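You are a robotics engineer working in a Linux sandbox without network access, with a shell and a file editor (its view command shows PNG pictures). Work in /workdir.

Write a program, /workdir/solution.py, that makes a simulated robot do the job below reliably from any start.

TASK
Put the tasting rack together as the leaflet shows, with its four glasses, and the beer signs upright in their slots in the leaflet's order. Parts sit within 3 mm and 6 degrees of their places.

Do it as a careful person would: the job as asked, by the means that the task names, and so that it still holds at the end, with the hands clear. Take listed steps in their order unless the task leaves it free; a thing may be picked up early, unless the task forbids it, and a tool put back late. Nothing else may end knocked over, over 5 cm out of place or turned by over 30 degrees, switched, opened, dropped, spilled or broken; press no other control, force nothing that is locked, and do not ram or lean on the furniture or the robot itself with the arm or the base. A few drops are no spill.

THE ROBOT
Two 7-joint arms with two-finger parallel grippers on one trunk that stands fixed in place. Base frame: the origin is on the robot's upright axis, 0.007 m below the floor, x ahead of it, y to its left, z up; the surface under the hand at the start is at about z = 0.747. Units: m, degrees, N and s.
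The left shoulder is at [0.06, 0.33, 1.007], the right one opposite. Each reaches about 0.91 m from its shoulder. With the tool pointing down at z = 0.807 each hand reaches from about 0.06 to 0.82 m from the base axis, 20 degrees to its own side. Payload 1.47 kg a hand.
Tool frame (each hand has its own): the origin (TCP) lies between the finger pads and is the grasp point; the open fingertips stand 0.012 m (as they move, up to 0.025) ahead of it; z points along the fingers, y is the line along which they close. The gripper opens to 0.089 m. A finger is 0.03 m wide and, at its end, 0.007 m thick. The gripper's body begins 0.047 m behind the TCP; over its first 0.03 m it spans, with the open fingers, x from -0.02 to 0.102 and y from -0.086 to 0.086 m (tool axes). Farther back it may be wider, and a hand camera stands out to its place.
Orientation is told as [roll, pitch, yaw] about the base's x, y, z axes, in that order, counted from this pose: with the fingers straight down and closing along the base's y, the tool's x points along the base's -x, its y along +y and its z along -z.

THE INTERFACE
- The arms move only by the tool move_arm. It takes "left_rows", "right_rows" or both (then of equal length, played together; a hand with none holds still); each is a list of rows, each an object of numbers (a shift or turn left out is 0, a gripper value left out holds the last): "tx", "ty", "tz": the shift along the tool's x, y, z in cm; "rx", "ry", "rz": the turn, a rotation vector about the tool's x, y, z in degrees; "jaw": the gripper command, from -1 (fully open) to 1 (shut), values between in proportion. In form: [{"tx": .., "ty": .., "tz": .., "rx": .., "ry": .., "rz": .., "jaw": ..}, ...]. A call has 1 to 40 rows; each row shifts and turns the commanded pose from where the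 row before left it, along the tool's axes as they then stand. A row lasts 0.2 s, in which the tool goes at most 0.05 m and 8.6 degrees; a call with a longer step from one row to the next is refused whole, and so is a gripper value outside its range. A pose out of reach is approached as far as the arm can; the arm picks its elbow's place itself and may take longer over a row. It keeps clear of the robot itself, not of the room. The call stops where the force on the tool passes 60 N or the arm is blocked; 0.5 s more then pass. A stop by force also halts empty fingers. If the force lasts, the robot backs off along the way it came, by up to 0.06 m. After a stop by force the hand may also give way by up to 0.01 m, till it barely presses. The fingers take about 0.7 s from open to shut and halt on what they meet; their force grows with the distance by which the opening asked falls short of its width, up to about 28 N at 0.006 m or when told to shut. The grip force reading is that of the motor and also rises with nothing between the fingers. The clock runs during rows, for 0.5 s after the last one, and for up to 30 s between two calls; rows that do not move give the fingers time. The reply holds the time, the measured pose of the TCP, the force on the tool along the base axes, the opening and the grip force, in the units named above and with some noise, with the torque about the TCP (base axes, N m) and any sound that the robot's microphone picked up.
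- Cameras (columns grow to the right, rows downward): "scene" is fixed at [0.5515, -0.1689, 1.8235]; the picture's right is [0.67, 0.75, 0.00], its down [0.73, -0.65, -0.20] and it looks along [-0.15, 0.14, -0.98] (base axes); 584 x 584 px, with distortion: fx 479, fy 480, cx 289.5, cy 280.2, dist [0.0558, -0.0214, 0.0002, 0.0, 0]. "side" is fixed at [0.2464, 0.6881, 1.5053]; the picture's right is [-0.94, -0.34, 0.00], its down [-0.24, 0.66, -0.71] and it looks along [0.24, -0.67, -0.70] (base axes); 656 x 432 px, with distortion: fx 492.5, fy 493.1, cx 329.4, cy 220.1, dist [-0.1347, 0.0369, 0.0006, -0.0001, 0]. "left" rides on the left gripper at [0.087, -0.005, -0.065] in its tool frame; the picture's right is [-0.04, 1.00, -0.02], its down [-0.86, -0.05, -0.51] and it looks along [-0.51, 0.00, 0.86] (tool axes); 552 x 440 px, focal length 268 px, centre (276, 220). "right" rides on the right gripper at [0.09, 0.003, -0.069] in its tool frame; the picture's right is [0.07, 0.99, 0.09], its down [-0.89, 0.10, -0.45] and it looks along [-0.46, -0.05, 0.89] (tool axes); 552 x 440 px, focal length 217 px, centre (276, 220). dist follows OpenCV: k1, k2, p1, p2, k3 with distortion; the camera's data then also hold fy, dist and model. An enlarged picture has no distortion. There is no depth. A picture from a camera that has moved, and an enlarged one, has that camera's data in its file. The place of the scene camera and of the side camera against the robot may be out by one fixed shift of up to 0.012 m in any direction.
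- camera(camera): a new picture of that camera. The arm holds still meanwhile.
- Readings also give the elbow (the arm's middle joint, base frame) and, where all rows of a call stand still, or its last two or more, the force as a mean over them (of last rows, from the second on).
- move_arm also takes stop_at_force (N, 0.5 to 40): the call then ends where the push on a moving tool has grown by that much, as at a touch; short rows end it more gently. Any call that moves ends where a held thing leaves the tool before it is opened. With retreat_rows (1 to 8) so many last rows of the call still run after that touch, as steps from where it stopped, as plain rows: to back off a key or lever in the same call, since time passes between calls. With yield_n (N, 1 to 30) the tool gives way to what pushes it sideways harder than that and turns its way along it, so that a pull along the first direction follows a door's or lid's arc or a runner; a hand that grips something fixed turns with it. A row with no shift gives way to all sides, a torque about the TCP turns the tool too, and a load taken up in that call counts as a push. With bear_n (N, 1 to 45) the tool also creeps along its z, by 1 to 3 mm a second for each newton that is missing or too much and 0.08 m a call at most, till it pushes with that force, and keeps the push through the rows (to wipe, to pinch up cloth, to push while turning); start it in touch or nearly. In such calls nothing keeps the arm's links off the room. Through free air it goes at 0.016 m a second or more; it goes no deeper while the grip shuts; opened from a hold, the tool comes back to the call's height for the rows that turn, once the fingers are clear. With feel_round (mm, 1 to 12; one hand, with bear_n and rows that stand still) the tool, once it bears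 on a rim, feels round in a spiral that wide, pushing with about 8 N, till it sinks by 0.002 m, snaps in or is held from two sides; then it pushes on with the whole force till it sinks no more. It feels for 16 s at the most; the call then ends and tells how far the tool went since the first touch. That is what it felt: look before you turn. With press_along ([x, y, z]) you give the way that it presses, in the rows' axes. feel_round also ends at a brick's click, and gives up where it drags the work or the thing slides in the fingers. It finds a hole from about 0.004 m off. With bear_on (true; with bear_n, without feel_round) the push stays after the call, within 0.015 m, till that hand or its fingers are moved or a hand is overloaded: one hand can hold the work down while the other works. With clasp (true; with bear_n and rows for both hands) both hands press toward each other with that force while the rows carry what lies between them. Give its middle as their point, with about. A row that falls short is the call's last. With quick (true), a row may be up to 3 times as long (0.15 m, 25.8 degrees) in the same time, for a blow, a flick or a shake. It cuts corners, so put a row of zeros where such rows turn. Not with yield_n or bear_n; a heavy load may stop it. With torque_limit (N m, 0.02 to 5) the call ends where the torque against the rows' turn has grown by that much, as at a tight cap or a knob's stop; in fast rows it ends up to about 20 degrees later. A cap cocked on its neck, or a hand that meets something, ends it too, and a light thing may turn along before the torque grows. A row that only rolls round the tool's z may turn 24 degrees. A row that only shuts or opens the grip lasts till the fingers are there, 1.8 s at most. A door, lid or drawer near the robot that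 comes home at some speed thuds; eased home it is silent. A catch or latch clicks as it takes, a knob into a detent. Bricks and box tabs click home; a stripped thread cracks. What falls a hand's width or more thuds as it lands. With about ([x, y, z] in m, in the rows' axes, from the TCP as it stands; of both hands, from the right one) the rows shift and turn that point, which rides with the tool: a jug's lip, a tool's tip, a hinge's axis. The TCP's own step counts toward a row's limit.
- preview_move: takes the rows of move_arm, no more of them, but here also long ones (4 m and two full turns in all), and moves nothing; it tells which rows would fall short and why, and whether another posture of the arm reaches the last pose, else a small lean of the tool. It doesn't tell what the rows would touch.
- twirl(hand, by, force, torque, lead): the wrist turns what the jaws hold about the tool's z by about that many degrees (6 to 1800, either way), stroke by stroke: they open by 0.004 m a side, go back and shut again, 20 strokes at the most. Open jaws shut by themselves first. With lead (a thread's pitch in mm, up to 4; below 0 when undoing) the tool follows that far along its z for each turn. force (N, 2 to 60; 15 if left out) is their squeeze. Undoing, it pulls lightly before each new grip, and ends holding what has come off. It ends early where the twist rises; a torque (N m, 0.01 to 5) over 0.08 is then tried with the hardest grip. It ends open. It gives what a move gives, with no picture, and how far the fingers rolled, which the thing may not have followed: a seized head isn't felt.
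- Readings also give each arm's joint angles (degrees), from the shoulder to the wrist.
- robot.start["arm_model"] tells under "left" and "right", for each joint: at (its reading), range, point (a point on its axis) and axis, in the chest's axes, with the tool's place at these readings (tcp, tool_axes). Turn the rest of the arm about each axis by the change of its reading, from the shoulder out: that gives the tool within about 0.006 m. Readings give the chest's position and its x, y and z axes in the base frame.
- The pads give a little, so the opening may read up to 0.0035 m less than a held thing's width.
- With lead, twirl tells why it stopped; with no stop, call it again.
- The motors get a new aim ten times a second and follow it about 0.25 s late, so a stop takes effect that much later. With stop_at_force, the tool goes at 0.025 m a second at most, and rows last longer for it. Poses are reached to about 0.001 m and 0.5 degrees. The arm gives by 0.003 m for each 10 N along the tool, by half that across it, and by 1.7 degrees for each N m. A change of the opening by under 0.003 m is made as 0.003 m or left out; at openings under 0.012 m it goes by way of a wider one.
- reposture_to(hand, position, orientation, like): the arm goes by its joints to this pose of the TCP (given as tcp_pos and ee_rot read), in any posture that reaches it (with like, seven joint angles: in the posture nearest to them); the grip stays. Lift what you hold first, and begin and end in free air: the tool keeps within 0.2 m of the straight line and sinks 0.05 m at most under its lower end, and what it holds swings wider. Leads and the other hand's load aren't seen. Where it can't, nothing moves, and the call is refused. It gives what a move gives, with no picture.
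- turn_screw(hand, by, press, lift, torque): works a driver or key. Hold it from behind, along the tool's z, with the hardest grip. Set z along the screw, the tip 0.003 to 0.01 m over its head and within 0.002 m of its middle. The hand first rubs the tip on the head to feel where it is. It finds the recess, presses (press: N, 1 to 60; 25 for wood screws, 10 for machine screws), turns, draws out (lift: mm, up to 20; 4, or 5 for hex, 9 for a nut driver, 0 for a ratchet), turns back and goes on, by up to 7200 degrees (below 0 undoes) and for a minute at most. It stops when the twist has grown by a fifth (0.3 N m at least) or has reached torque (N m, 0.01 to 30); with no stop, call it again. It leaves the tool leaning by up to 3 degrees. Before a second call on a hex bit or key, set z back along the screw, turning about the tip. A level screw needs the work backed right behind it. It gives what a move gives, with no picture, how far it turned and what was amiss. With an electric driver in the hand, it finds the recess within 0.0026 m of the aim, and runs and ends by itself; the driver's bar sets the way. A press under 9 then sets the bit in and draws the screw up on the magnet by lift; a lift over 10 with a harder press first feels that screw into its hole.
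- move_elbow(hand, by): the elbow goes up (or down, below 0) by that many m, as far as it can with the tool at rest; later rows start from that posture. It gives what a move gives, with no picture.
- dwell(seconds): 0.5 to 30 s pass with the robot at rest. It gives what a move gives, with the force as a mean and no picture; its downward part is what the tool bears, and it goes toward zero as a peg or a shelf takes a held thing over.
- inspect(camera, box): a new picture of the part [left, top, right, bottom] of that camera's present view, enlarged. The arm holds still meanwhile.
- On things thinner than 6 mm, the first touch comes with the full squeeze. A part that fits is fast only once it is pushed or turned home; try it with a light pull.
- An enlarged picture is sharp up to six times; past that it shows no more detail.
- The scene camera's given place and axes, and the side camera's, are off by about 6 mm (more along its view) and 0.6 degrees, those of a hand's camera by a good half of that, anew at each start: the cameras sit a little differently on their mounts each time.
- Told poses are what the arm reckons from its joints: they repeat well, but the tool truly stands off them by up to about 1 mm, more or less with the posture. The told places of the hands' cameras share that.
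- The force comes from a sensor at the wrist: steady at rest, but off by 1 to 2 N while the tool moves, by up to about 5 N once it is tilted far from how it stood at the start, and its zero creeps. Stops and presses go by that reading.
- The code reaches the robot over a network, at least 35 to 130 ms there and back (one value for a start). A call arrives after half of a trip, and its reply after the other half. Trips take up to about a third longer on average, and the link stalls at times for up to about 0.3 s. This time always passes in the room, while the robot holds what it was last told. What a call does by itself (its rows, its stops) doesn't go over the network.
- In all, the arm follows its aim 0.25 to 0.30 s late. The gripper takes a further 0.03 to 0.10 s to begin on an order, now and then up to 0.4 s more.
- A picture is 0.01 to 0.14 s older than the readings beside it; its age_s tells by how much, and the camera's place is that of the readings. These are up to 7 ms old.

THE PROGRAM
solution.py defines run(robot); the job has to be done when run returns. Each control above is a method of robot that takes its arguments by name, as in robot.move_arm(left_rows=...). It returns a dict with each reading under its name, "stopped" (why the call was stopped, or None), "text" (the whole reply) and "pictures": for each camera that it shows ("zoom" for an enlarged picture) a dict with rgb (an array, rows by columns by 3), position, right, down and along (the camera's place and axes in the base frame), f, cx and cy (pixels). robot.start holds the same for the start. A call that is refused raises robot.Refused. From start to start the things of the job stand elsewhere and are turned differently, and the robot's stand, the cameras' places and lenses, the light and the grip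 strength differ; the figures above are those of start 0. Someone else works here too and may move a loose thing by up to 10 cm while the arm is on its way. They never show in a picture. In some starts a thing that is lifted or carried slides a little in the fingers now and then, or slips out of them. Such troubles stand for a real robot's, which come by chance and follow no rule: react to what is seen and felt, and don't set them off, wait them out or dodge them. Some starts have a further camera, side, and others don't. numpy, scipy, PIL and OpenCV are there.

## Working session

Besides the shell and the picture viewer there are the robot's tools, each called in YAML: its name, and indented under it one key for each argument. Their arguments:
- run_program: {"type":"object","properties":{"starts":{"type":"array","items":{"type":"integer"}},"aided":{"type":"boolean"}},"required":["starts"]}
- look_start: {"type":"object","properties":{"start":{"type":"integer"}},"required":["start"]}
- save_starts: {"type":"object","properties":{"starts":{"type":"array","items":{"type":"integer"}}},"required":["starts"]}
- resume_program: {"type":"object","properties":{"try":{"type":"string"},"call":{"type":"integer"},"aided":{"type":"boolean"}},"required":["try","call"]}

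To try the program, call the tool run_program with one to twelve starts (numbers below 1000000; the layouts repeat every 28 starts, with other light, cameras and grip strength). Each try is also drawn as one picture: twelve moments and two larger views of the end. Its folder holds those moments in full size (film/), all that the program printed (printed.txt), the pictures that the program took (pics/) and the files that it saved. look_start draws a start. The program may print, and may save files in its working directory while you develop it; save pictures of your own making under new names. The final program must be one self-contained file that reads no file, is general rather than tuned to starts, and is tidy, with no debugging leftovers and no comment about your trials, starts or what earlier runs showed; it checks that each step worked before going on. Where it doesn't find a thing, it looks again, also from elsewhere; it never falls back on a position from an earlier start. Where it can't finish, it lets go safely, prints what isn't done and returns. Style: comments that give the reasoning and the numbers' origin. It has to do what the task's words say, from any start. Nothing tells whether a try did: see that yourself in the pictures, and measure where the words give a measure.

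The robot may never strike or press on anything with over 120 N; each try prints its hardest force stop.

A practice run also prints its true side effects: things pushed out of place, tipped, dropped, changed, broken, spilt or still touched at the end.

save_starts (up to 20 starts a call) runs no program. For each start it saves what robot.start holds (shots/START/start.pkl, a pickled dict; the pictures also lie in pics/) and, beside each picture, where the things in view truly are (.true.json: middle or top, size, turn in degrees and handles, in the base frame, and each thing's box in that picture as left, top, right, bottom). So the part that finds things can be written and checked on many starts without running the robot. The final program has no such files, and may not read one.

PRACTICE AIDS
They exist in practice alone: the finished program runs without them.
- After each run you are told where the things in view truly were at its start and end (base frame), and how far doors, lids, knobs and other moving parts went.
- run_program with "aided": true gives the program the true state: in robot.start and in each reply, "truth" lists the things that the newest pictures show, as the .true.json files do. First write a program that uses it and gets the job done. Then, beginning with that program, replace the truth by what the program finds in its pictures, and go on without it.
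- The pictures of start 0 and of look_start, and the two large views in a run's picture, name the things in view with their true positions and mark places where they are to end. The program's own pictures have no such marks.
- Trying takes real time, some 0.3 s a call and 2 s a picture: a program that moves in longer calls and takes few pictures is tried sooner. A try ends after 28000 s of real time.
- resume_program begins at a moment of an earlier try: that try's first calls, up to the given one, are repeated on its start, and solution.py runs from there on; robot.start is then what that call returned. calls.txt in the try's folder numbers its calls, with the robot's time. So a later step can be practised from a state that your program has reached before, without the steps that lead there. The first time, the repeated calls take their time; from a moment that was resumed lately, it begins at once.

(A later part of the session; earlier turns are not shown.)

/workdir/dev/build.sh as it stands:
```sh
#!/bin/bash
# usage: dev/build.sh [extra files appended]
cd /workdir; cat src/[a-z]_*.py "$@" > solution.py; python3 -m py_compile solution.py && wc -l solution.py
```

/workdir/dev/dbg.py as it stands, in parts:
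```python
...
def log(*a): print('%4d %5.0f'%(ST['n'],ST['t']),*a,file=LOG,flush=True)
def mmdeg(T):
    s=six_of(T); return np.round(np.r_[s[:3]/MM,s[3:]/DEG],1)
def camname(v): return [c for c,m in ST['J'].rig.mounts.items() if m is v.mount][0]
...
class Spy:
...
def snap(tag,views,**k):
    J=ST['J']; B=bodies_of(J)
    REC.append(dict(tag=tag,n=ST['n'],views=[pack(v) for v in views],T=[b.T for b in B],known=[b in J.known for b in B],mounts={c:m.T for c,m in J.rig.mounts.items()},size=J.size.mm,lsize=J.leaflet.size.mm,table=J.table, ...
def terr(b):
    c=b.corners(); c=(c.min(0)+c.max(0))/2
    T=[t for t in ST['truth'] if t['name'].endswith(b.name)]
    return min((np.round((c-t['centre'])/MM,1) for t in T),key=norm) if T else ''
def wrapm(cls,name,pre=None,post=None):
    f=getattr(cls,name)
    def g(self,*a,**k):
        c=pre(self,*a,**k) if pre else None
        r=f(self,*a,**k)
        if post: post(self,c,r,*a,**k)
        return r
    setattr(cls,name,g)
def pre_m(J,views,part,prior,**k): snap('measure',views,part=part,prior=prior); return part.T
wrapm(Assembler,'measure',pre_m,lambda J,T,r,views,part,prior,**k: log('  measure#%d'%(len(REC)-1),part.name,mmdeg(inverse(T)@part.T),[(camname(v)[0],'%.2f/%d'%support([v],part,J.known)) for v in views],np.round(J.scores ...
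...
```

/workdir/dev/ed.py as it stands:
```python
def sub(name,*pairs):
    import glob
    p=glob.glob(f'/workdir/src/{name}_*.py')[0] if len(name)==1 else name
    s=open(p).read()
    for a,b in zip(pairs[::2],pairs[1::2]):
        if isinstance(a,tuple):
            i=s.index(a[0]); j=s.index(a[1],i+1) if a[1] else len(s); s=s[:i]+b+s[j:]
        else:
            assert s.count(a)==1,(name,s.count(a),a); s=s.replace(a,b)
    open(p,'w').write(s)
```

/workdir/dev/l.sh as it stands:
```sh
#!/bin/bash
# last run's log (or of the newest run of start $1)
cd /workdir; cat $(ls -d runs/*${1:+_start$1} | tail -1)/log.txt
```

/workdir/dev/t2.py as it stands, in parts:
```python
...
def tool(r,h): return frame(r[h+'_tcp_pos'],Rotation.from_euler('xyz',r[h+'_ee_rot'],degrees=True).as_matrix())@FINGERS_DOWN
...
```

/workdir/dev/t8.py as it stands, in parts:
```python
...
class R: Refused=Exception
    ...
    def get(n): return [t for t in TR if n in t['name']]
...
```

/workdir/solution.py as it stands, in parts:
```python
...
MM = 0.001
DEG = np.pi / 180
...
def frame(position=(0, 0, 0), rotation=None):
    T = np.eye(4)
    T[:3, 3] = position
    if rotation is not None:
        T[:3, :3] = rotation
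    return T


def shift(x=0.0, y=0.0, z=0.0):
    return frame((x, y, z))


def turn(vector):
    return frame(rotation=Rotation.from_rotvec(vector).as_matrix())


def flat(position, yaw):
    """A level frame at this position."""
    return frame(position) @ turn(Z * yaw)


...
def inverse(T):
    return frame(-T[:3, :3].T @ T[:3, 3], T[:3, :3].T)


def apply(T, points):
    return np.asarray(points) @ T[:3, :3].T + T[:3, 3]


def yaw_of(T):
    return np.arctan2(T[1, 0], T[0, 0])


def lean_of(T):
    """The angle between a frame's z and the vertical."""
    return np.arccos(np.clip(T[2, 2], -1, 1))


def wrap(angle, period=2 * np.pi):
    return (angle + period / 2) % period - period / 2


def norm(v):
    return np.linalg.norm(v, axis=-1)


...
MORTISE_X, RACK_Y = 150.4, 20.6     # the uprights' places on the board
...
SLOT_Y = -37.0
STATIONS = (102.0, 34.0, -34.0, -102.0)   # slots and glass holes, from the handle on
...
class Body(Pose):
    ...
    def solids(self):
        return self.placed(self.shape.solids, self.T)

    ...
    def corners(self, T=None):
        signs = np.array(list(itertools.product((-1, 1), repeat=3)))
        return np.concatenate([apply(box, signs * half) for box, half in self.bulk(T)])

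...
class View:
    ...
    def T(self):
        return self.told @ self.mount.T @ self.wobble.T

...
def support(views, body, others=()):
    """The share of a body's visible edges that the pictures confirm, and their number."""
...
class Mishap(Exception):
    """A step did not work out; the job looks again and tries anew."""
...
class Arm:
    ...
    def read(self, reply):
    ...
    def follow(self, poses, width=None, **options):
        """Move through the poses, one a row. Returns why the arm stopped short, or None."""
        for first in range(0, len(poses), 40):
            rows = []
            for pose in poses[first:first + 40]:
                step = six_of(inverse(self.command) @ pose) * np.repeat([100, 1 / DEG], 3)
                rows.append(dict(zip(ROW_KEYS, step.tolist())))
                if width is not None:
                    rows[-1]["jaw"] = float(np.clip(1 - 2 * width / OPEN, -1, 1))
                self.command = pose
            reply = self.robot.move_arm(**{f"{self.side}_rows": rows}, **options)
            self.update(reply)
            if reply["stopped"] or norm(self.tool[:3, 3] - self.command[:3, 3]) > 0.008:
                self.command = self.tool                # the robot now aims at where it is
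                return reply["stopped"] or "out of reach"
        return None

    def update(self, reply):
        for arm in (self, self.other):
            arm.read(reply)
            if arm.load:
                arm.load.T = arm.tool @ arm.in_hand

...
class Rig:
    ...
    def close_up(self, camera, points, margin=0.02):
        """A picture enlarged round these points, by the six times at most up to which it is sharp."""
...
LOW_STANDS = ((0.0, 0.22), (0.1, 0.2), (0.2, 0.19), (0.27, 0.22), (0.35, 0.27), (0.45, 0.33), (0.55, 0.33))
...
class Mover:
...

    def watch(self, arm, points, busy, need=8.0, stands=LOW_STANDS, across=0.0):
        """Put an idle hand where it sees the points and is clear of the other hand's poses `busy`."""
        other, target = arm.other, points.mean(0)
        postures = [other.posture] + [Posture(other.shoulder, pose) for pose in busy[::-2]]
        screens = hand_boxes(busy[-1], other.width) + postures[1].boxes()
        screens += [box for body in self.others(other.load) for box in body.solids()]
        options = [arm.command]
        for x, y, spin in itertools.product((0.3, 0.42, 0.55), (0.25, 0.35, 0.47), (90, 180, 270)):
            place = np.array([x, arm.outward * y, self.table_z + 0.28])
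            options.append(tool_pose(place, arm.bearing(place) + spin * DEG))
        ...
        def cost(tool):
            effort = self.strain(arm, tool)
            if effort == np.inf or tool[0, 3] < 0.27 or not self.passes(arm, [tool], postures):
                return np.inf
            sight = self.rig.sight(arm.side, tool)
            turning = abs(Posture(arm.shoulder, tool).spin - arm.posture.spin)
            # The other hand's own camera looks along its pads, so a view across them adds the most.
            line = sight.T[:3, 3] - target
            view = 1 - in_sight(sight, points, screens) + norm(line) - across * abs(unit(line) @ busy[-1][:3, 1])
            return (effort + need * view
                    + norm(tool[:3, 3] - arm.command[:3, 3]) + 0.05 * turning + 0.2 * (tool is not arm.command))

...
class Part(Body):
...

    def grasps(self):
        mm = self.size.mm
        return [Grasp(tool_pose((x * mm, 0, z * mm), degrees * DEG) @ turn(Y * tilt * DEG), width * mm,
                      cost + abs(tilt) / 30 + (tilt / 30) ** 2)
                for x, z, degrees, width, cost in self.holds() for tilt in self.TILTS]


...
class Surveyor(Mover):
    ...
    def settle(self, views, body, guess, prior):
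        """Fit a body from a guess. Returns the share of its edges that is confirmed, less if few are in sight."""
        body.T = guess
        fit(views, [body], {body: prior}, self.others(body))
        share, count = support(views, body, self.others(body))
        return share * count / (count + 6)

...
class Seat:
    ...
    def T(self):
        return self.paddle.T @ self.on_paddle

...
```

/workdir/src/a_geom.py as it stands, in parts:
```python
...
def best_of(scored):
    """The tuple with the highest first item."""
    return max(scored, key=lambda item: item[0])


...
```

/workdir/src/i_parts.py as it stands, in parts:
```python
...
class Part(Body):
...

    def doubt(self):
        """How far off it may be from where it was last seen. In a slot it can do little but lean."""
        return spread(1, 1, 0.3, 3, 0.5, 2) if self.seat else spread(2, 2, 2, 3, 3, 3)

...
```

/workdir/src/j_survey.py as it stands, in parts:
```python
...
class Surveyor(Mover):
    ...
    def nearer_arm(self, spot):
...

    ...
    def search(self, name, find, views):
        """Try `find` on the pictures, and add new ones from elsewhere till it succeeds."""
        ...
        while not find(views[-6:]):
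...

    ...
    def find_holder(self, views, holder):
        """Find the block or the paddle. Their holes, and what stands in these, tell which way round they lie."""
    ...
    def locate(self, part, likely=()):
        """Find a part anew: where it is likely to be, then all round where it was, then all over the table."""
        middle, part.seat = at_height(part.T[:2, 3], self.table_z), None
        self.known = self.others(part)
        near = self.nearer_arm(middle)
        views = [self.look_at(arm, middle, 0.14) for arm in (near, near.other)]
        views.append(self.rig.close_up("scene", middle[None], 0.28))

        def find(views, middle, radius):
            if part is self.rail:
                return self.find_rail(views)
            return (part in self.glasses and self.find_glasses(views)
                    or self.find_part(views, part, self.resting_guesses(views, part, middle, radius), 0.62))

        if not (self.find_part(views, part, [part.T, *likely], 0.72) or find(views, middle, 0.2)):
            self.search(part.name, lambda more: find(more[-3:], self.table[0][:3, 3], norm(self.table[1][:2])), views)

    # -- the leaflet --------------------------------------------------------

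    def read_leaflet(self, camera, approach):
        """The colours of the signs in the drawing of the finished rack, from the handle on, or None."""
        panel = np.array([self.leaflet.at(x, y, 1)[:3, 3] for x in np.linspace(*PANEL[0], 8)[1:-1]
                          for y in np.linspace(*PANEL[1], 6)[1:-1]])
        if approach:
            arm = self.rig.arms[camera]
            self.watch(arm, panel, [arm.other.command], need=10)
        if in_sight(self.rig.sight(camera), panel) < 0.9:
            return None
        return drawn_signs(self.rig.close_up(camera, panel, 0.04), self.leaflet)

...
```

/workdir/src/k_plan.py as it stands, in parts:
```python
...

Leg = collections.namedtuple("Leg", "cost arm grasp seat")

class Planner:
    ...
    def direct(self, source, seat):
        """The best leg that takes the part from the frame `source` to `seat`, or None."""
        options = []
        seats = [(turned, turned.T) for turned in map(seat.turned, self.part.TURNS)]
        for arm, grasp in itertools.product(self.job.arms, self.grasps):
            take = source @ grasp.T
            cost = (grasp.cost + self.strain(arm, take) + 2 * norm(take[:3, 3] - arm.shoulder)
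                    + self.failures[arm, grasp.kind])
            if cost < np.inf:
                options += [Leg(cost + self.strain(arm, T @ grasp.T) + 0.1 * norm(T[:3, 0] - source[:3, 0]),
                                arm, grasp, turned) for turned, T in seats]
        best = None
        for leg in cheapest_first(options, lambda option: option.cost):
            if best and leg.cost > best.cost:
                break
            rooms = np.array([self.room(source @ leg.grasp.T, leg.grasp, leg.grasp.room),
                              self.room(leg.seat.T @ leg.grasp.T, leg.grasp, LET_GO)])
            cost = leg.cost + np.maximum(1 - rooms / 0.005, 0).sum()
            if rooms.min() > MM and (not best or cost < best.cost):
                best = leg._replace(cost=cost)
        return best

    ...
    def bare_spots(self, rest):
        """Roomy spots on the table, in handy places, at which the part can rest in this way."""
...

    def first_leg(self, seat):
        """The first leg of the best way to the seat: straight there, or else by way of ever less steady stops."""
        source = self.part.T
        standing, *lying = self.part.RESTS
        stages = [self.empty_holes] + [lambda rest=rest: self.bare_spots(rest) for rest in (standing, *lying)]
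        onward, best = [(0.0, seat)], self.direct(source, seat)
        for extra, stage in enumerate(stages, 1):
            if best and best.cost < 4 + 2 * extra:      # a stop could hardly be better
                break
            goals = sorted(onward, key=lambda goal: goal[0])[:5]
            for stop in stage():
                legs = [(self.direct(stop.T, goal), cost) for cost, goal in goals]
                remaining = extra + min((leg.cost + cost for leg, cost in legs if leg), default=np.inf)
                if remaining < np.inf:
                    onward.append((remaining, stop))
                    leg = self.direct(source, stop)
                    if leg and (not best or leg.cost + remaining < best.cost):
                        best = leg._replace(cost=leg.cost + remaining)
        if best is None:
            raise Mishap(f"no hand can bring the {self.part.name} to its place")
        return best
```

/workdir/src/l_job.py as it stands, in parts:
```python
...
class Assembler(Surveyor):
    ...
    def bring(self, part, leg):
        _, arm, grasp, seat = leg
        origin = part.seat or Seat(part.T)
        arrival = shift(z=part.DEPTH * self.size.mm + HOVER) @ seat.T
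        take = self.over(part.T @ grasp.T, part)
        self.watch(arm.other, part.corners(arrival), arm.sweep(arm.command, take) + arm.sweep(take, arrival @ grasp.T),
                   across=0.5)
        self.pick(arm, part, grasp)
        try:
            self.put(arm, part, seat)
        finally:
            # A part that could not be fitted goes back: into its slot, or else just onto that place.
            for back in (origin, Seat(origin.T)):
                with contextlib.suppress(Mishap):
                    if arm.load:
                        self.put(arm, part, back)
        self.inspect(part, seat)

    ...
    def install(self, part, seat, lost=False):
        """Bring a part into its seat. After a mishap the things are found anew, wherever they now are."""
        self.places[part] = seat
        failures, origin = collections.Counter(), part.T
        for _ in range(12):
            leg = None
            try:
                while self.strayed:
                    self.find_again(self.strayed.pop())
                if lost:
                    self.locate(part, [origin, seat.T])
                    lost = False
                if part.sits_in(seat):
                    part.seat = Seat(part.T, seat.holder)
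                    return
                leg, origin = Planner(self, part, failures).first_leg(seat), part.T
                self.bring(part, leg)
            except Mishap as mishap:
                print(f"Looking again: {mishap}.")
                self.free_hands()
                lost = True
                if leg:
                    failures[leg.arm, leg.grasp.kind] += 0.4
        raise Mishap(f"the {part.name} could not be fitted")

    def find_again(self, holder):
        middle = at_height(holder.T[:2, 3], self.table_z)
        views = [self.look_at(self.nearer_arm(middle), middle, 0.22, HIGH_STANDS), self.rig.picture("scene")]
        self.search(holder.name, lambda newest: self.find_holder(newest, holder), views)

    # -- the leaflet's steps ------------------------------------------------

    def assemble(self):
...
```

```bash
cd /workdir; python3 - <<'E'
exec(open('dev/ed.py').read())
sub('h','need=8.0, stands=LOW_STANDS, across=0.0):\n        """Put an idle hand where it sees the points and is clear of the other hand\'s poses `busy`."""',
 'need=8.0, stands=LOW_STANDS, across=0.0, inertia=0.2):\n        """Put an idle hand where it sees the points and is clear of the other hand\'s poses `busy`.\n\n        `need` weighs the view against the arm\'s strain; `inertia` is what any move has to gain.\n        """',
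 '0.2 * (tool is not arm.command)','inertia * (tool is not arm.command)')
sub('f','''            reply = self.robot.move_arm(**{f"{self.side}_rows": rows}, **options)
''','''            try:
                reply = self.robot.move_arm(**{f"{self.side}_rows": rows}, **options)
            except self.robot.Refused as refusal:
                self.command = self.tool
                return str(refusal)
''')
sub('i','''    def doubt(self):
        """How far off it may be from where it was last seen.''','''    def alike(self):
        """The frames that describe it as it lies."""
        return [self.T]

    def rolled(self, degrees):
        """Its frame if a flat part were turned in its own plane."""
        middle = frame(self.shape.solids[0][0] * self.size.mm)
        return self.T @ middle @ turn(Y * degrees * DEG) @ inverse(middle)

    def doubt(self):
        """How far off it may be from where it was last seen.''',
'''    def grasps(self):
        """By its faces, which squares''','''    def alike(self):
        return [self.T, self.rolled(180)]

    def grasps(self):
        """By its faces, which squares''')
sub('k','"cost arm grasp seat"','"cost arm grasp source seat"',
'arm, grasp, turned) for turned','arm, grasp, source, turned) for turned',
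('    def first_leg',None),'''    def outset(self, seat):
        legs = filter(None, (self.direct(source, seat) for source in self.part.alike()))
        return min(legs, key=lambda leg: leg.cost, default=None)

    def first_leg(self, seat):
        """The first leg of the best way to the seat: straight there, or else by way of ever less steady stops."""
        standing, *lying = self.part.RESTS
        stages = [self.empty_holes] + [lambda rest=rest: self.bare_spots(rest) for rest in (standing, *lying)]
        onward, best = [(0.0, seat)], self.outset(seat)
        for extra, stage in enumerate(stages, 1):
            if best and best.cost < 4 + 2 * extra:      # a stop could hardly be better
                break
            goals = sorted(onward, key=lambda goal: goal[0])[:5]
            for stop in stage():
                legs = [(self.direct(stop.T, goal), cost) for cost, goal in goals]
                remaining = extra + min((leg.cost + cost for leg, cost in legs if leg), default=np.inf)
                if remaining < np.inf:
                    onward.append((remaining, stop))
                    leg = self.outset(stop)
                    if leg and (not best or leg.cost + remaining < best.cost):
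                        best = leg._replace(cost=leg.cost + remaining)
        if best is None:
            raise Mishap(f"no hand can bring the {self.part.name} to its place")
        return best
''')
sub('j','''            self.search(part.name, lambda more: find(more[-3:], self.table[0][:3, 3], norm(self.table[1][:2])), views)
''','''            self.search(part.name, lambda more: find(more[-3:], self.table[0][:3, 3], norm(self.table[1][:2])), views)
        if part in self.signs and lean_of(part.T) > 30 * DEG:
            self.find_top(part)

    def find_top(self, sign):
        """A fallen sign is nearly square and looks the same either way up, but for its lettering."""
        middle = sign.corners().mean(0)
        arm = self.nearer_arm(middle)
        self.watch(arm, sign.corners(), [arm.other.command], need=10)
        views = [self.rig.close_up(arm.side, sign.corners())]
        _, sign.T = best_of((self.settle(views, sign, guess, sign.doubt()), sign.T) for guess in (sign.T, sign.rolled(90)))
        if lettering_height(views[0], sign) < 0:
            sign.T = sign.rolled(180)
''')
sub('l','''        _, arm, grasp, seat = leg
''','''        _, arm, grasp, part.T, seat = leg
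''','''                while self.strayed:
                    self.find_again(self.strayed.pop())
''','''                for holder in list(self.strayed):
                    self.find_again(holder)
''','''        self.search(holder.name, lambda newest: self.find_holder(newest, holder), views)

    # -- the leaflet's''','''        self.search(holder.name, lambda newest: self.find_holder(newest, holder), views)
        self.strayed.remove(holder)

    # -- the leaflet's''')
s=open('dev/dbg.py').read()
i=s.index('def pre_m(')
s=s[:i]+'''def sup(J,views,b): return [(camname(v)[0],'%.2f/%d'%support([v],b,J.known)) for v in views]
def pre_m(J,views,part,*loose): snap('measure',views,part=part,prior=loose); return part.T
wrapm(Assembler,'measure',pre_m,lambda J,T,r,views,part,*a: log('  measure#%d'%(len(REC)-1),part.name,mmdeg(inverse(T)@part.T),sup(J,views,part),terr(part)))
def pre_h(J,views,h): snap('holder',views,part=h); return h.T
wrapm(Assembler,'follow_holder',pre_h,lambda J,T,r,views,h: log('  '+h.name+'#%d'%(len(REC)-1),mmdeg(inverse(T)@h.T)[[0,1,5]],sup(J,views,h),[mmdeg(v.wobble.T)[:3] for v in views]))
wrapm(Planner,'first_leg',None,lambda P,c,r,seat: log('PLAN',P.part.name,'%.2f'%r.cost,r.arm.side,'w%.0f'%(r.grasp.width/MM),r.grasp.kind,np.round(r.grasp.T[:3,3]/MM),'from',r.source[:3,3],'to',r.seat.T[:3,3],r.seat.holder and r.seat.holder.name,'RELAY'*int(norm(r.seat.T[:3,3]-seat.T[:3,3])>0.002)))
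wrapm(Assembler,'inspect',None,lambda J,c,r,part,seat: log('SITS',part.name,mmdeg(inverse(seat.T)@part.T),bool(part.seat)))
wrapm(Arm,'reposture',None,lambda a,c,r,q: log('    repost',a.side[0],q,a.joints,a.tool[:3,3]))
for n in ('find_holder','find_rail','find_glasses','find_part','first_look'):
    wrapm(Surveyor,n,lambda J,v,*a,n=n,**k:snap(n,v,**({'part':a[0],'args':a[1:]} if a else {})),lambda J,c,r,v,*a,n=n,**k: log(n+'#%d'%(len(REC)-1),r,len(v),(a[0].name,a[0].T[:3,3],'lean %.0f'%(lean_of(a[0].T)/DEG),sup(J,v,a[0]),terr(a[0])) if a else ''))
wrapm(Surveyor,'read_leaflet',None,lambda J,c,r,*a: log('leaflet',a,None if r is None else np.round(r).tolist()))
wrapm(Surveyor,'sign_colours',None,lambda J,c,r,*a: log('colours',None if r is None else np.round(r).tolist()))
_ds=drawn_signs
def drawn_signs(v,l): snap('leaflet',[v]); return _ds(v,l)
_lh=lettering_height
def lettering_height(v,s): snap('lettering',[v],part=s); r=_lh(v,s); log('lettering#%d'%(len(REC)-1),r); return r
wrapm(Surveyor,'gauge_cameras',None,lambda J,c,r: log('gauged',r,len(J.gauged),'size %.4f z %.4f'%(J.size.mm/MM,J.table_z),'wob',np.max([np.abs(mmdeg(v.wobble.T)) for v in J.gauged],0)))
wrapm(Mover,'__init__',lambda J,r: ST.update(J=J))
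wrapm(Assembler,'review',None,lambda J,c,r: log('review',r))
wrapm(Mishap,'__init__',lambda m,*a: log('MISHAP',*a))
def verdict(robot):
    J=ST['J']; TR={}
    for c in ('scene','left','right'):
        for t in robot.camera(camera=c).get('truth') or []: TR[t['name'],tuple(t['centre'])]=t
    TR=list(TR.values()); P=[t for t in TR if 'paddle' in t['name']]
    if not P: return 'no truth'
    mm=J.size.mm; yaw=yaw_of(J.paddle.T); F=flat([*P[0]['centre'][:2],P[0]['foot_top_z'][1]],yaw)@shift(x=-41*mm)
    want={'upright':[(x,RACK_Y,21) for x in(-MORTISE_X,MORTISE_X)],'rail':[(0,RACK_Y,48.1)],'sign':[(x,SLOT_Y,12.4) for x in STATIONS],'glass':[(x,RACK_Y,47.3) for x in STATIONS]}
    out=[]; order=''; ok=abs(wrap(yaw/DEG-P[0]['yaw'],180))<2
    for n,W in want.items():
        C=[t for t in TR if t['name'].endswith(n)]; e=[]
        for w in W:
            if not C: e.append(999); continue
            d=[norm(apply(inverse(F),t['centre'])-np.array(w)*mm)/MM for t in C]; t=C[int(np.argmin(d))]
            e.append(round(min(d),1)); ok&=t['tilt']<=5
            if n=='sign': order+=t['name'][0]+('/%d'%t['tilt'] if t['tilt'] else '')
        out.append(n[0]+str(e)); ok&=max(e)<3
    return ('OK ' if ok else 'BAD ')+order+' '+' '.join(out).replace('np.float64','')
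_run=run
def run(robot):
    t0=time.process_time()
    try: _run(Spy(robot))
    except Exception as e:
        log(traceback.format_exc()); print('CRASH',repr(e))
    log('cpu',time.process_time()-t0)
    pickle.dump(REC,open('rec.pkl','wb'))
    v=verdict(robot); log('VERDICT',v); print(v)
'''
open('dev/dbg.py','w').write(s)
E
dev/build.sh dev/dbg.py; python3 dev/t8.py 7 8; python3 -m pyflakes solution.py 2>&1 | head
```

```text
2236 solution.py
7 uR:4.3>paddle uL55/0:1.8 uR11/12:2.2 rL:1.4 sR4/12:4.2 sR:3.0 sR:3.2 sR:2.0 gL:1.0 gL:1.1 gL:0.9 gL:1.0 2s
python3.13: No module named pyflakes
```

run_program:
  starts: [8,20]
  aided: true

```text
start 8: the program ran to its end; ended at 2577 s after 804 calls; force stops 0; side effects: none; picture: runs/016_start8/film.png
truly, at the start (base frame, m): tasting paddle middle [0.409, -0.033, 0.743], turned -84.0 degrees; rack upright middle [0.348, -0.466, 0.772], turned 110.0 degrees; rack upright middle [0.442, -0.431, 0.772], turned 110.0 degrees; glass rail middle [0.656, -0.203, 0.749], turned -79.0 degrees; tasting glass middle [0.432, 0.317, 0.781], turned 89.0 degrees; tasting glass middle [0.555, 0.243, 0.781], turned 21.0 degrees; tasting glass middle [0.607, 0.351, 0.781], turned 21.0 degrees; tasting glass middle [0.709, 0.165, 0.781], turned -105.0 degrees; red beer sign middle [0.343, -0.382, 0.764], turned 110.0 degrees; green beer sign middle [0.392, -0.364, 0.764], turned -70.0 degrees; yellow beer sign middle [0.294, -0.4, 0.764], turned -70.0 degrees; black beer sign middle [0.441, -0.347, 0.764], turned 110.0 degrees; wooden rest middle [0.619, -0.142, 0.741], turned -100.0 degrees; slotted block middle [0.38, -0.406, 0.743], turned -70.0 degrees; rack leaflet middle [0.85, -0.125, 0.871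], turned -95.0 degrees
truly, at the end (base frame, m): tasting paddle middle [0.436, 0.056, 0.743], turned -90.0 degrees; rack upright middle [0.458, 0.241, 0.772], turned 90.0 degrees; rack upright middle [0.455, -0.051, 0.772], turned 90.0 degrees; glass rail middle [0.457, 0.095, 0.798], turned -91.0 degrees; tasting glass middle [0.457, -0.004, 0.799], turned 90.0 degrees; tasting glass middle [0.457, 0.194, 0.799], turned 21.0 degrees; tasting glass middle [0.457, 0.062, 0.799], turned 20.0 degrees; tasting glass middle [0.457, 0.128, 0.799], turned -106.0 degrees; red beer sign middle [0.401, 0.129, 0.764], turned -90.0 degrees; green beer sign middle [0.4, 0.063, 0.764], turned 90.0 degrees; yellow beer sign middle [0.4, -0.003, 0.764], turned 90.0 degrees; black beer sign middle [0.386, -0.092, 0.755], turned 85.0 degrees; slotted block middle [0.38, -0.406, 0.743], turned -70.0 degrees; wooden rest middle [0.619, -0.142, 0.741], turned -100.0 degrees
Looking again: the sign does not go in.
Looking again: no hand can bring the sign to its place.
Looking again: the sign does not go in.
Looking again: the sign cannot be found.
Looking again: the sign does not go in.
Looking again: the sign cannot be found.
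Looking again: the paddle is not where it was.
Looking again: the right arm stopped: it ended elsewhere.
Looking again: no hand can bring the sign to its place.
Looking again: the sign cannot be found.
Looking again: the fingers closed to 0 mm on the sign.
Looking again: the sign cannot be found.
Looking again: no hand can bring the sign to its place.
Looking again: no hand can bring the sign to its place.
Looking again: no hand can bring the sign to its place.
Looking again: the sign cannot be found.
Looking again: no hand can bring the sign to its place.
Looking again: no hand can bring the sign to its place.
Looking again: no hand can bring the sign to its place.
Looking again: no hand can bring the sign to its place.
Looking again: the sign cannot be found.
Looking again: the sign cannot be found.
Giving up: the sign could not be fitted.
Not in place: sign.
BAD ygrr u[(5.3), (3.2)] r[(0.8)] s[(2.5), (1.3), (2.3), (67.2)] g[(3.6), (1.4), (2.2), (4.6)]

start 20: the program ran to its end; ended at 470 s after 247 calls; force stops 0; side effects: none; picture: runs/016_start20/film.png
truly, at the start (base frame, m): tasting paddle middle [0.525, -0.04, 0.757], turned -105.0 degrees; rack upright middle [0.504, -0.476, 0.787], turned 93.0 degrees; rack upright middle [0.607, -0.471, 0.787], turned 93.0 degrees; glass rail middle [0.711, -0.134, 0.766], turned -107.0 degrees; tasting glass middle [0.767, 0.288, 0.796], turned -114.0 degrees; tasting glass middle [0.455, 0.229, 0.796], turned -29.0 degrees; tasting glass middle [0.573, 0.354, 0.796], turned -97.0 degrees; tasting glass middle [0.676, 0.127, 0.796], turned 162.0 degrees; red beer sign middle [0.471, -0.394, 0.779], turned -87.0 degrees; green beer sign middle [0.579, -0.389, 0.779], turned 93.0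 degrees; yellow beer sign middle [0.632, -0.387, 0.779], turned -87.0 degrees; black beer sign middle [0.525, -0.392, 0.779], turned 93.0 degrees; slotted block middle [0.554, -0.427, 0.757], turned -87.0 degrees; wooden rest middle [0.711, -0.134, 0.754], turned -107.0 degrees
truly, at the end (base frame, m): tasting paddle middle [0.525, -0.04, 0.757], turned -105.0 degrees; rack upright middle [0.597, 0.14, 0.787], turned 74.0 degrees; rack upright middle [0.516, -0.151, 0.787], turned 74.0 degrees; glass rail middle [0.557, -0.005, 0.814], turned -106.0 degrees; tasting glass middle [0.567, 0.028, 0.814], turned -100.0 degrees; tasting glass middle [0.548, -0.038, 0.814], turned -14.0 degrees; tasting glass middle [0.53, -0.103, 0.814], turned -82.0 degrees; tasting glass middle [0.586, 0.093, 0.814], turned 177.0 degrees; red beer sign middle [0.528, 0.109, 0.779], turned -105.0 degrees; green beer sign middle [0.51, 0.043, 0.779], turned 74.0 degrees; yellow beer sign middle [0.492, -0.023, 0.779], turned -105.0 degrees; black beer sign middle [0.473, -0.088, 0.779], turned 74.0 degrees; wooden rest middle [0.711, -0.135, 0.754], turned -107.0 degrees; rack leaflet middle [0.919, -0.141, 0.877], turned -100.0 degrees; slotted block middle [0.554, -0.427, 0.757], turned -87.0 degrees
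The rack is complete.
BAD bygr u[(1.7), (1.1)] r[(1.9)] s[(1.2), (1.1), (1.2), (1.3)] g[(2.0), (1.5), (2.4), (3.1)]
```

```bash
cd /workdir; dev/l.sh 8 | grep -v '^ *[0-9]* *[0-9]*     ' | cut -c1-260 | head -120
```

```text
  28    47 gauged True 11 size 0.9700 z 0.7343 wob [0.4 0.2 0.1 0.  0.1 0. ]
  33    54 find_holder#1 True 6 ('block', array([ 0.379, -0.405,  0.752]), 'lean 0', [('l', '0.00/0'), ('r', '1.00/24'), ('s', '1.00/42'), ('l', '0.92/33'), ('r', '0.95/60'), ('s', '0.93/31')], array([-0.6,  0.5,  0.2]))
  33    54 find_rail#2 True 6 
  33    54 find_glasses#3 True 6 
  34    54 leaflet ('scene', False) [[38.0, 35.0, 29.0], [124.0, 91.0, 22.0], [43.0, 61.0, 34.0], [90.0, 37.0, 25.0]]
  38    70 colours [[152.0, 117.0, 33.0], [83.0, 30.0, 18.0], [87.0, 120.0, 75.0], [85.0, 78.0, 72.0]]
  38    70 PLAN upright 2.23 right w12 (180, 0) [ 0.  0. 52.] from [ 0.348 -0.465  0.752] to [0.411 0.155 0.752] paddle 
  42    77   block#5 [0.4 0.6 0.1] [('r', '1.00/75')] [array([ 0. ,  0.1, -0.2])]
  42    77   measure#6 upright [-0.5 -0.2 -0.  -0.1 -0.  -0.3] [('r', '0.84/56')] [0.1 0.3 0.5]
  50    93   paddle#7 [-0.1 -0.6  0.1] [('r', '1.00/83'), ('l', '0.91/232')] [array([-0.2, -0. , -0.4]), array([-0.1,  0.5, -0.2])]
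  50    93   measure#8 upright [-0.4 -0.5 -0.5 -0.1  0.2  0.5] [('r', '0.84/54'), ('l', '0.92/71')] [-0.6 -0.8 -0.8]
  57   102   paddle#9 [-0.3  0.1 -0.2] [('r', '1.00/134'), ('l', '0.87/158')] [array([-0.3, -0.1, -0.4]), array([-0. ,  0.6, -0.1])]
  57   102   measure#10 upright [-0.3  0.5 -0.4  0.4  0.4 -0.4] [('r', '0.94/60'), ('l', '0.85/80')] [-0.7  0.1 -0. ]
  57   102 SITS upright [-0.1  0.3 -0.5  0.3  0.  -0.3] True
  57   102 PLAN upright 0.91 right w12 (180, 0) [ 0.  0. 52.] from [ 0.442 -0.431  0.752] to [ 0.438 -0.135  0.752] paddle 
  60   109   block#11 [-0.5 -0.9 -0.2] [('r', '0.98/153')] [array([ 0. ,  0. , -0.1])]
  60   109   measure#12 upright [ 0.2 -0.4 -0.2 -0.   0.1  0. ] [('r', '0.88/59')] [-0.4 -0.7  0.3]
  67   121   paddle#13 [0.5 0.3 0. ] [('r', '1.00/87'), ('l', '0.98/116')] [array([-0.2, -0.1,  0.1]), array([ 0.1,  0.4, -0.1])]
  67   121   measure#14 upright [-0.1 -0.4 -0.1  0.2  0.1  0.3] [('r', '0.82/48'), ('l', '0.84/40')] [-0.6 -0.6 -0.3]
  74   131   paddle#15 [-0.5  0.1  0. ] [('r', '1.00/138'), ('l', '0.98/121')] [array([-0.3, -0.1,  0. ]), array([ 0.1,  0.5, -0.1])]
  74   131   measure#16 upright [-0.3  0.2 -0.5  0.1  0.3 -0.5] [('r', '0.90/58'), ('l', '0.90/55')] [-0.2 -0.4 -0.1]
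  74   131 SITS upright [-0.3  0.  -0.6  0.2  0.3 -0.4] True
  74   131 PLAN rail 1.88 right w58 (0, 0) [ 0.  0. 12.] from [ 0.657 -0.203  0.754] to [0.425 0.01  0.804] paddle 
  77   138   measure#17 rail [-0.1  0.6  0.4  0.2 -0.1  0. ] [('r', '0.99/149')] [-0.3 -0.2 -0.3]
  84   149   paddle#18 [-1.2 -0.3 -0. ] [('r', '1.00/27'), ('l', '0.95/131')] [array([-0.2,  0. , -0. ]), array([ 0.1,  0.5, -0.1])]
  84   149   measure#19 rail [ 0.4  0.2  0.5 -0.1  0.1  0.1] [('r', '0.91/190'), ('l', '0.96/208')] [ 0.   1.  -0.1]
  91   159   paddle#20 [0.4 0.  0. ] [('r', '0.98/61'), ('l', '0.82/130')] [array([-0.2,  0.2,  0.1]), array([ 0.1,  0.5, -0.1])]
  91   159   measure#21 rail [-0.  -0.3 -0.2 -0.1 -0.  -0. ] [('r', '0.93/151'), ('l', '0.95/238')] [-0.1  0.3  0.1]
  91   159 SITS rail [ 0.7 -0.5 -0.1 -0.2  0.  -0. ] True
  91   159 PLAN sign 3.22 right w5 (0, 12) [ 5.  0. 46.] from [ 0.343 -0.382  0.752] to [0.359 0.104 0.752] paddle 
  94   169   block#22 [-0.3  0.8  0. ] [('r', '0.94/183')] [array([ 0. ,  0.2, -0.6])]
  94   169   measure#23 sign [ 0.1  0.1 -0.   0.   0.1 -0.1] [('r', '0.75/40')] [0.5 0.6 0.2]
 101   181   paddle#24 [ 0.9  0.3 -0. ] [('r', '0.91/36'), ('l', '0.87/51')] [array([ 0. ,  0. , -0.2]), array([ 0. ,  0.1, -0. ])]
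 101   181   measure#25 sign [-2.1  0.5 -4.  -0.  -0.5 -0.5] [('r', '0.73/45'), ('l', '0.85/46')] [0.3 1.3 0.8]
 106   186   paddle#26 [-0.3  0.  -0. ] [('r', '0.78/32'), ('l', '0.93/45')] [array([ 0.1,  0.1, -0.2]), array([ 0. ,  0.1, -0. ])]
 106   186   measure#27 sign [-0.  -0.  -0.5  0.3 -0.1 -0. ] [('r', '0.82/45'), ('l', '0.82/46')] [0.1 1.6 0.7]
 112   207   paddle#28 [-5.1 -0.   0. ] [('r', '0.78/33'), ('l', '0.87/33')] [array([-0. ,  0.1,  0.1]), array([0. , 0.2, 0.1])]
 112   207   measure#29 sign [ 0.5  0.1  0.4  0.1 -0.2 -0.1] [('r', '0.85/45'), ('l', '0.63/46')] [-0.1  1.9  0.1]
 115   209   paddle#30 [-0.3  0.4  0.2] [('r', '0.91/27'), ('l', '0.87/32')] [array([ 0.1, -0. , -0.2]), array([ 0.1,  0.2, -0. ])]
 115   209   measure#31 sign [ 1.  -0.   0.9 -0.7 -2.8 -0.4] [('r', '0.84/40'), ('l', '0.71/45')] [0.6 1.2 1.8]
 118   210   paddle#32 [0.2 0.2 0. ] [('r', '0.91/33'), ('l', '0.87/41')] [array([ 0.1, -0.1,  0. ]), array([ 0.2,  0.1, -0. ])]
 118   210   measure#33 sign [ 0.4 -0.2 -0.1  0.  -0.1 -0. ] [('r', '0.84/44'), ('l', '0.67/45')] [-0.1  0.7  0.9]
 124   232   paddle#34 [ 1.8 -0.4  0.7] [('r', '0.79/36'), ('l', '0.70/30')] [array([ 0. ,  0. , -0.1]), array([-0.1,  0.1,  0.1])]
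 124   232   measure#35 sign [-0.9 -0.2 -0.1 -0.2  0.   0.2] [('r', '0.73/45'), ('l', '0.77/35')] [-0.2  1.4  0.7]
 130   254   paddle#36 [ 0.7 -0.4 -2. ] [('r', '0.84/22'), ('l', '0.32/43')] [array([ 0.3, -0.1, -0.1]), array([0. , 0.4, 0. ])]
 130   254   measure#37 sign [ 0.7  0.6  0.4  0.   0.2 -0.2] [('r', '0.80/37')] [0.5 1.3 0.9]
 136   275   paddle#38 [-2.  -3.6 -3. ] [('r', '0.76/19'), ('l', '0.34/64')] [array([ 0.1, -0. , -0.3]), array([ 0.1,  0.1, -0.1])]
 136   275   measure#39 sign [ 0.4 -0.3  0.3  0.2  0.1  0.2] [('r', '0.86/41')] [0.5 0.3 1.3]
 137   276 MISHAP the sign does not go in
 141   285   block#40 [ 0.5 -0.   0. ] [('r', '0.96/176'), ('l', '1.00/149')] [array([ 0. ,  0.2, -0.5]), array([-0. ,  0.2, -0.4])]
 141   285   measure#41 sign [ 1.7  0.1 -1.1  0.4 -0.1  0.1] [('r', '0.86/44'), ('l', '0.92/45')] [0.3 0.5 0.6]
 153   300 find_part#42 False 3 ('sign', array([ 0.344, -0.381,  0.753]), 'lean 0', [('r', '1.00/4'), ('l', '1.00/2'), ('s', '0.43/2')], array([ 0.6, -0.2,  0.5]))
 153   300 find_part#43 True 3 ('sign', array([ 0.458, -0.431,  0.75 ]), 'lean 89', [('r', '1.00/6'), ('l', '1.00/4'), ('s', '0.74/18')], array([ 28.3, -80.2, -14.2]))
 155   312 lettering#44 14.38084745762712
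 155   312 MISHAP no hand can bring the sign to its place
 160   321 find_part#45 False 3 ('sign', array([ 0.472, -0.443,  0.75 ]), 'lean 88', [('r', '0.00/8'), ('l', '0.42/7'), ('s', '0.39/22')], array([ 27. , -85.1, -13.5]))
 160   321 find_part#46 True 3 ('sign', array([ 0.344, -0.381,  0.76 ]), 'lean 1', [('r', '1.00/5'), ('l', '1.00/5'), ('s', '0.68/8')], array([0.4, 0.2, 8.4]))
 160   321 PLAN sign 3.32 right w5 (180, 12) [-5.  0. 46.] from [ 0.344 -0.381  0.76 ] to [0.363 0.11  0.752] paddle 
 163   338   measure#47 sign [ 0.2 -0.5 -0.   0.1  0.  -0.3] [('r', '0.78/45')] [0.8 0.5 8.3]
 172   353   paddle#48 [-1.1 -0.7 -0.1] [('r', '0.61/42'), ('l', '0.46/74')] [array([ 0.1, -0.1,  0.1]), array([ 0.2,  0.2, -0.2])]
 172   353   measure#49 sign [ 2.5  0.4 -0.8  0.5 -2.7 -0.1] [('r', '0.92/45')] [0.1 2.4 6.9]
 177   356   paddle#50 [0.3 4.6 2.1] [('r', '0.65/24'), ('l', '0.54/48')] [array([ 0.1, -0. ,  0. ]), array([-0. ,  0.2,  0. ])]
 177   356   measure#51 sign [-0.3 -0.2  0.   0.2  0.  -0.2] [('r', '0.80/41')] [0.1 1.5 7. ]
 183   377   paddle#52 [-1.3  1.2 -0.3] [('r', '0.78/30'), ('l', '0.75/33')] [array([ 0.1,  0. , -0. ]), array([ 0.2,  0.2, -0.1])]
 183   377   measure#53 sign [-1.7 -0.2 -5.  -0.6  1.3 -0.1] [('r', '0.84/43'), ('l', '0.74/45')] [-0.4  0.4  0.9]
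 189   399   paddle#54 [ 5.8 -2.1 -0.8] [('r', '0.84/28'), ('l', '0.28/53')] [array([ 0.1,  0.1, -0.2]), array([-0. ,  0.2,  0.1])]
 189   399   measure#55 sign [-0.8 -0.2 -0.1 -0.3  3.1 -0.3] [('r', '0.98/42')] [-0.3  0.5  0.2]
 192   400   paddle#56 [-1.2  0.4  0.2] [('r', '0.67/33'), ('l', '0.45/54')] [array([ 0.1,  0.1, -0. ]), array([ 0.1,  0.2, -0. ])]
 192   400   measure#57 sign [ 0.3  0.1 -0.1 -0.   0.1 -0.1] [('r', '0.92/44')] [0.5 0.6 0.8]
 198   421   paddle#58 [-3.4  0.4 -1.2] [('r', '0.80/19'), ('l', '0.48/67')] [array([ 0.1,  0.1, -0.2]), array([-0. ,  0.2,  0. ])]
 198   421   measure#59 sign [ 0.  -0.   0.  -0.1  0.   0.1] [('r', '0.94/45'), ('l', '0.47/45')] [ 0.5  0.  -0.5]
 201   423   paddle#60 [-5.  -1.5 -0.7] [('r', '0.76/34'), ('l', '0.50/57')] [array([0. , 0.1, 0. ]), array([ 0.1,  0.1, -0.1])]
 201   423   measure#61 sign [ 0.  -0.  -0.1  0.   0.1 -0.1] [('r', '0.92/44')] [ 0.5 -0.4 -0.6]
 204   424   paddle#62 [ 0.9  0.  -0. ] [('r', '0.75/27'), ('l', '0.50/54')] [array([ 0.1,  0. , -0.1]), array([-0.1,  0.1,  0.1])]
 204   424   measure#63 sign [-0.1 -0.3 -0.   0.3  0.1  0. ] [('r', '0.84/37')] [ 0.1 -0.4 -0.4]
 208   446 MISHAP the sign does not go in
 218   467 find_part#64 False 3 ('sign', array([ 0.344, -0.382,  0.76 ]), 'lean 1', [('r', '0.84/7'), ('l', '1.00/4'), ('s', '0.68/8')], array([-0. , -0. ,  8.2]))
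 218   467 find_part#65 False 3 ('sign', array([ 0.344, -0.382,  0.76 ]), 'lean 1', [('r', '0.84/7'), ('l', '1.00/4'), ('s', '0.68/8')], array([-0. , -0. ,  8.2]))
 218   467 find_part#66 False 3 ('sign', array([ 0.344, -0.382,  0.76 ]), 'lean 1', [('r', '0.84/7'), ('l', '1.00/4'), ('s', '0.68/8')], array([-0. , -0. ,  8.2]))
 224   506 find_part#67 False 3 ('sign', array([ 0.344, -0.382,  0.76 ]), 'lean 1', [('r', '1.00/5'), ('l', '0.00/0'), ('s', '0.00/0')], array([-0. , -0. ,  8.2]))
 230   540 find_part#68 False 3 ('sign', array([ 0.344, -0.382,  0.76 ]), 'lean 1', [('r', '0.85/7'), ('l', '0.00/0'), ('s', '0.00/0')], array([-0. , -0. ,  8.2]))
 235   576 find_part#69 False 3 ('sign', array([ 0.344, -0.382,  0.76 ]), 'lean 1', [('r', '1.00/5'), ('r', '0.81/5'), ('s', '0.00/0')], array([-0. , -0. ,  8.2]))
 241   610 find_part#70 False 3 ('sign', array([ 0.344, -0.382,  0.76 ]), 'lean 1', [('l', '0.83/6'), ('r', '1.00/5'), ('s', '0.00/0')], array([-0. , -0. ,  8.2]))
 241   610 MISHAP the sign cannot be found
 247   644 find_part#71 True 3 ('sign', array([ 0.344, -0.382,  0.753]), 'lean 0', [('r', '1.00/7'), ('l', '1.00/3'), ('s', '1.00/8')], array([-0.4,  0.3,  1.5]))
 247   644 PLAN sign 3.31 right w46 (90, -12) [-0. -5. 36.] from [ 0.344 -0.382  0.753] to [0.366 0.116 0.752] paddle 
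 251   653   measure#72 sign [-0.1 -0.1 -1.1  0.2  0.1 -0.1] [('r', '0.83/56')] [-0.2  0.2  0.4]
 260   670   paddle#73 [-0.3  0.4 -0.1] [('r', '0.60/105'), ('l', '0.78/54')] [array([-0. ,  0.3,  0.1]), array([-0.3,  0.4, -0.1])]
 260   670   measure#74 sign [-0.6  0.4  0.1 -0.1 -0.1 -0.4] [('r', '0.61/49'), ('l', '0.97/47')] [-0.3  0.9 -0.5]
 265   675   paddle#75 [-0.4  0.1 -0.1] [('r', '0.52/93'), ('l', '0.79/58')] [array([-0. ,  0.3,  0.2]), array([-0.2,  0.4, -0.1])]
 265   675   measure#76 sign [-0.3 -0.1 -0.3  0.1  0.  -0.3] [('l', '0.85/36')] [-0.2  0.2 -0. ]
 271   697   paddle#77 [-5.   0.2 -0.7] [('r', '0.69/109'), ('l', '0.82/51')] [array([0.1, 0.1, 0. ]), array([-0.1,  0.3, -0.1])]
 271   697   measure#78 sign [ 0.3  0.4  0.6  0.  -0.  -0.1] [('r', '0.92/70'), ('l', '0.77/42')] [-0.2  0.3  0.1]
 274   698   paddle#79 [-0.  -0.1  0.1] [('r', '0.66/124'), ('l', '0.74/52')] [array([-0.1,  0.2,  0.3]), array([-0.4,  0.3, -0.1])]
 274   698   measure#80 sign [-0.1 -0.5 -0.2 -0.4 -0.  -0. ] [('r', '0.76/70'), ('l', '0.81/35')] [-0.3  0.2 -0.2]
 280   720   paddle#81 [ 0.4 -0.1 -1. ] [('r', '0.68/107'), ('l', '0.58/81')] [array([ 0.1,  0.1, -0.1]), array([-0. ,  0.3, -0.1])]
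 280   720   measure#82 sign [-0.3  0.5  0.2  0.2  0.1 -0. ] [('r', '0.87/70'), ('l', '0.76/48')] [-0.1  0.6 -0.5]
 288   740   paddle#83 [ 2.5  5.  -0.7] [('r', '0.77/128'), ('l', '0.83/67')] [array([ 0. ,  0.2, -0.2]), array([-0. ,  0.1, -0. ])]
 288   740   measure#84 sign [ 0.3  0.   0.1 -0.5  0.3  0.4] [('r', '1.00/56'), ('l', '0.70/66')] [-0.2  0.7  0.4]
 288   740 SITS sign [-0.4 -0.3  0.2 -0.5  0.  -0.4] True
 288   740 PLAN sign 1.80 right w5 (0, 0) [ 0.  0. 46.] from [ 0.393 -0.364  0.752] to [0.374 0.054 0.752] paddle 
 293   747   block#85 [-0.2 -0.1  0.2] [('r', '1.00/261'), ('l', '0.97/156')] [array([-0.2,  0.3, -0.6]), array([ 0.1,  0.1, -0.3])]
 293   747   measure#86 sign [-0.2 -0.1  0.  -0.2 -0.1 -0.2] [('r', '0.69/40'), ('l', '0.92/21')] [0.3 0.2 0.2]
 301   761   paddle#87 [-5.4 -0.7 -0.2] [('r', '0.76/53'), ('l', '0.36/87')] [array([-0.2, -0. , -0. ]), array([ 0.2, -0.2,  0.1])]
 301   761   measure#88 sign [-1.1  0.3 -1.8 -0.   0.7 -0. ] [('r', '0.77/42')] [0.6 0.9 2.7]
 304   763   paddle#89 [-0.7  0.7  0.2] [('r', '0.68/51'), ('l', '0.41/64')] [array([ 0.1, -0. ,  0.1]), array([-0. ,  0.3, -0.1])]
 304   763   measure#90 sign [-0.1  0.3 -0.  -0.4 -0.  -0.6] [('r', '0.91/36'), ('l', '0.52/45')] [0.6 0.6 2.1]
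 309   767   paddle#91 [ 0.4 -0.5  0.1] [('r', '0.59/70'), ('l', '0.22/32')] [array([-0.3, -0. , -0.1]), array([ 0.3, -0.3,  0.1])]
 309   767   measure#92 sign [-0.  -0.6  0.4  0.4 -0.1 -0.2] [('r', '0.88/45')] [0.4 0.7 2.7]
 315   778   paddle#93 [-0.   0.5  0.6] [('r', '0.78/71'), ('l', '0.68/27')] [array([ 0.1, -0. ,  0.1]), array([-0.1,  0.2, -0.1])]
 315   778   measure#94 sign [ 0.1  0.4 -0.1  0.2  0.   0.2] [('r', '0.91/42'), ('l', '0.59/34')] [-0.   0.5  2.8]
 321   787   paddle#95 [0.4 2.2 0.3] [('r', '0.53/38'), ('l', '0.62/42')] [array([ 0.1, -0.1,  0. ]), array([-0.1,  0.2, -0.1])]
 321   787   measure#96 sign [ 0.1  0.   0.  -0.1  0.3 -0.1] [('l', '0.82/45')] [0.3 0.5 2.7]
 327   797   paddle#97 [0.  0.4 0.4] [('r', '0.71/65'), ('l', '0.68/34')] [array([ 0.1, -0. ,  0. ]), array([-0.1,  0.1, -0. ])]
 327   797   measure#98 sign [-0.7 -0.  -0.6 -0.2  0.1  0. ] [('r', '0.95/38'), ('l', '0.72/34')] [0.3 0.8 2.3]
 333   806   paddle#99 [-1.   0.5  0.2] [('r', '0.73/66'), ('l', '0.60/41')] [array([ 0.1,  0.3, -0.2]), array([-0.1,  0.3, -0.1])]
 333   806   measure#100 sign [-0.  -0.   0.3  0.2 -0.  -0.1] [('r', '0.89/41'), ('l', '0.70/34')] [1.1 2.2 2.2]
 339   818   paddle#101 [-1.6  4.   1.7] [('r', '0.73/46'), ('l', '0.46/43')] [array([-0.2,  0. , -0. ]), array([ 0.2, -0.2,  0.1])]
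 339   818   measure#102 sign [ 2.2 -0.6 -3.  -0.2  1.1  0.2] [('r', '0.95/42')] [-0.3 -0.4 -0.5]
 340   819 MISHAP the sign does not go in
```

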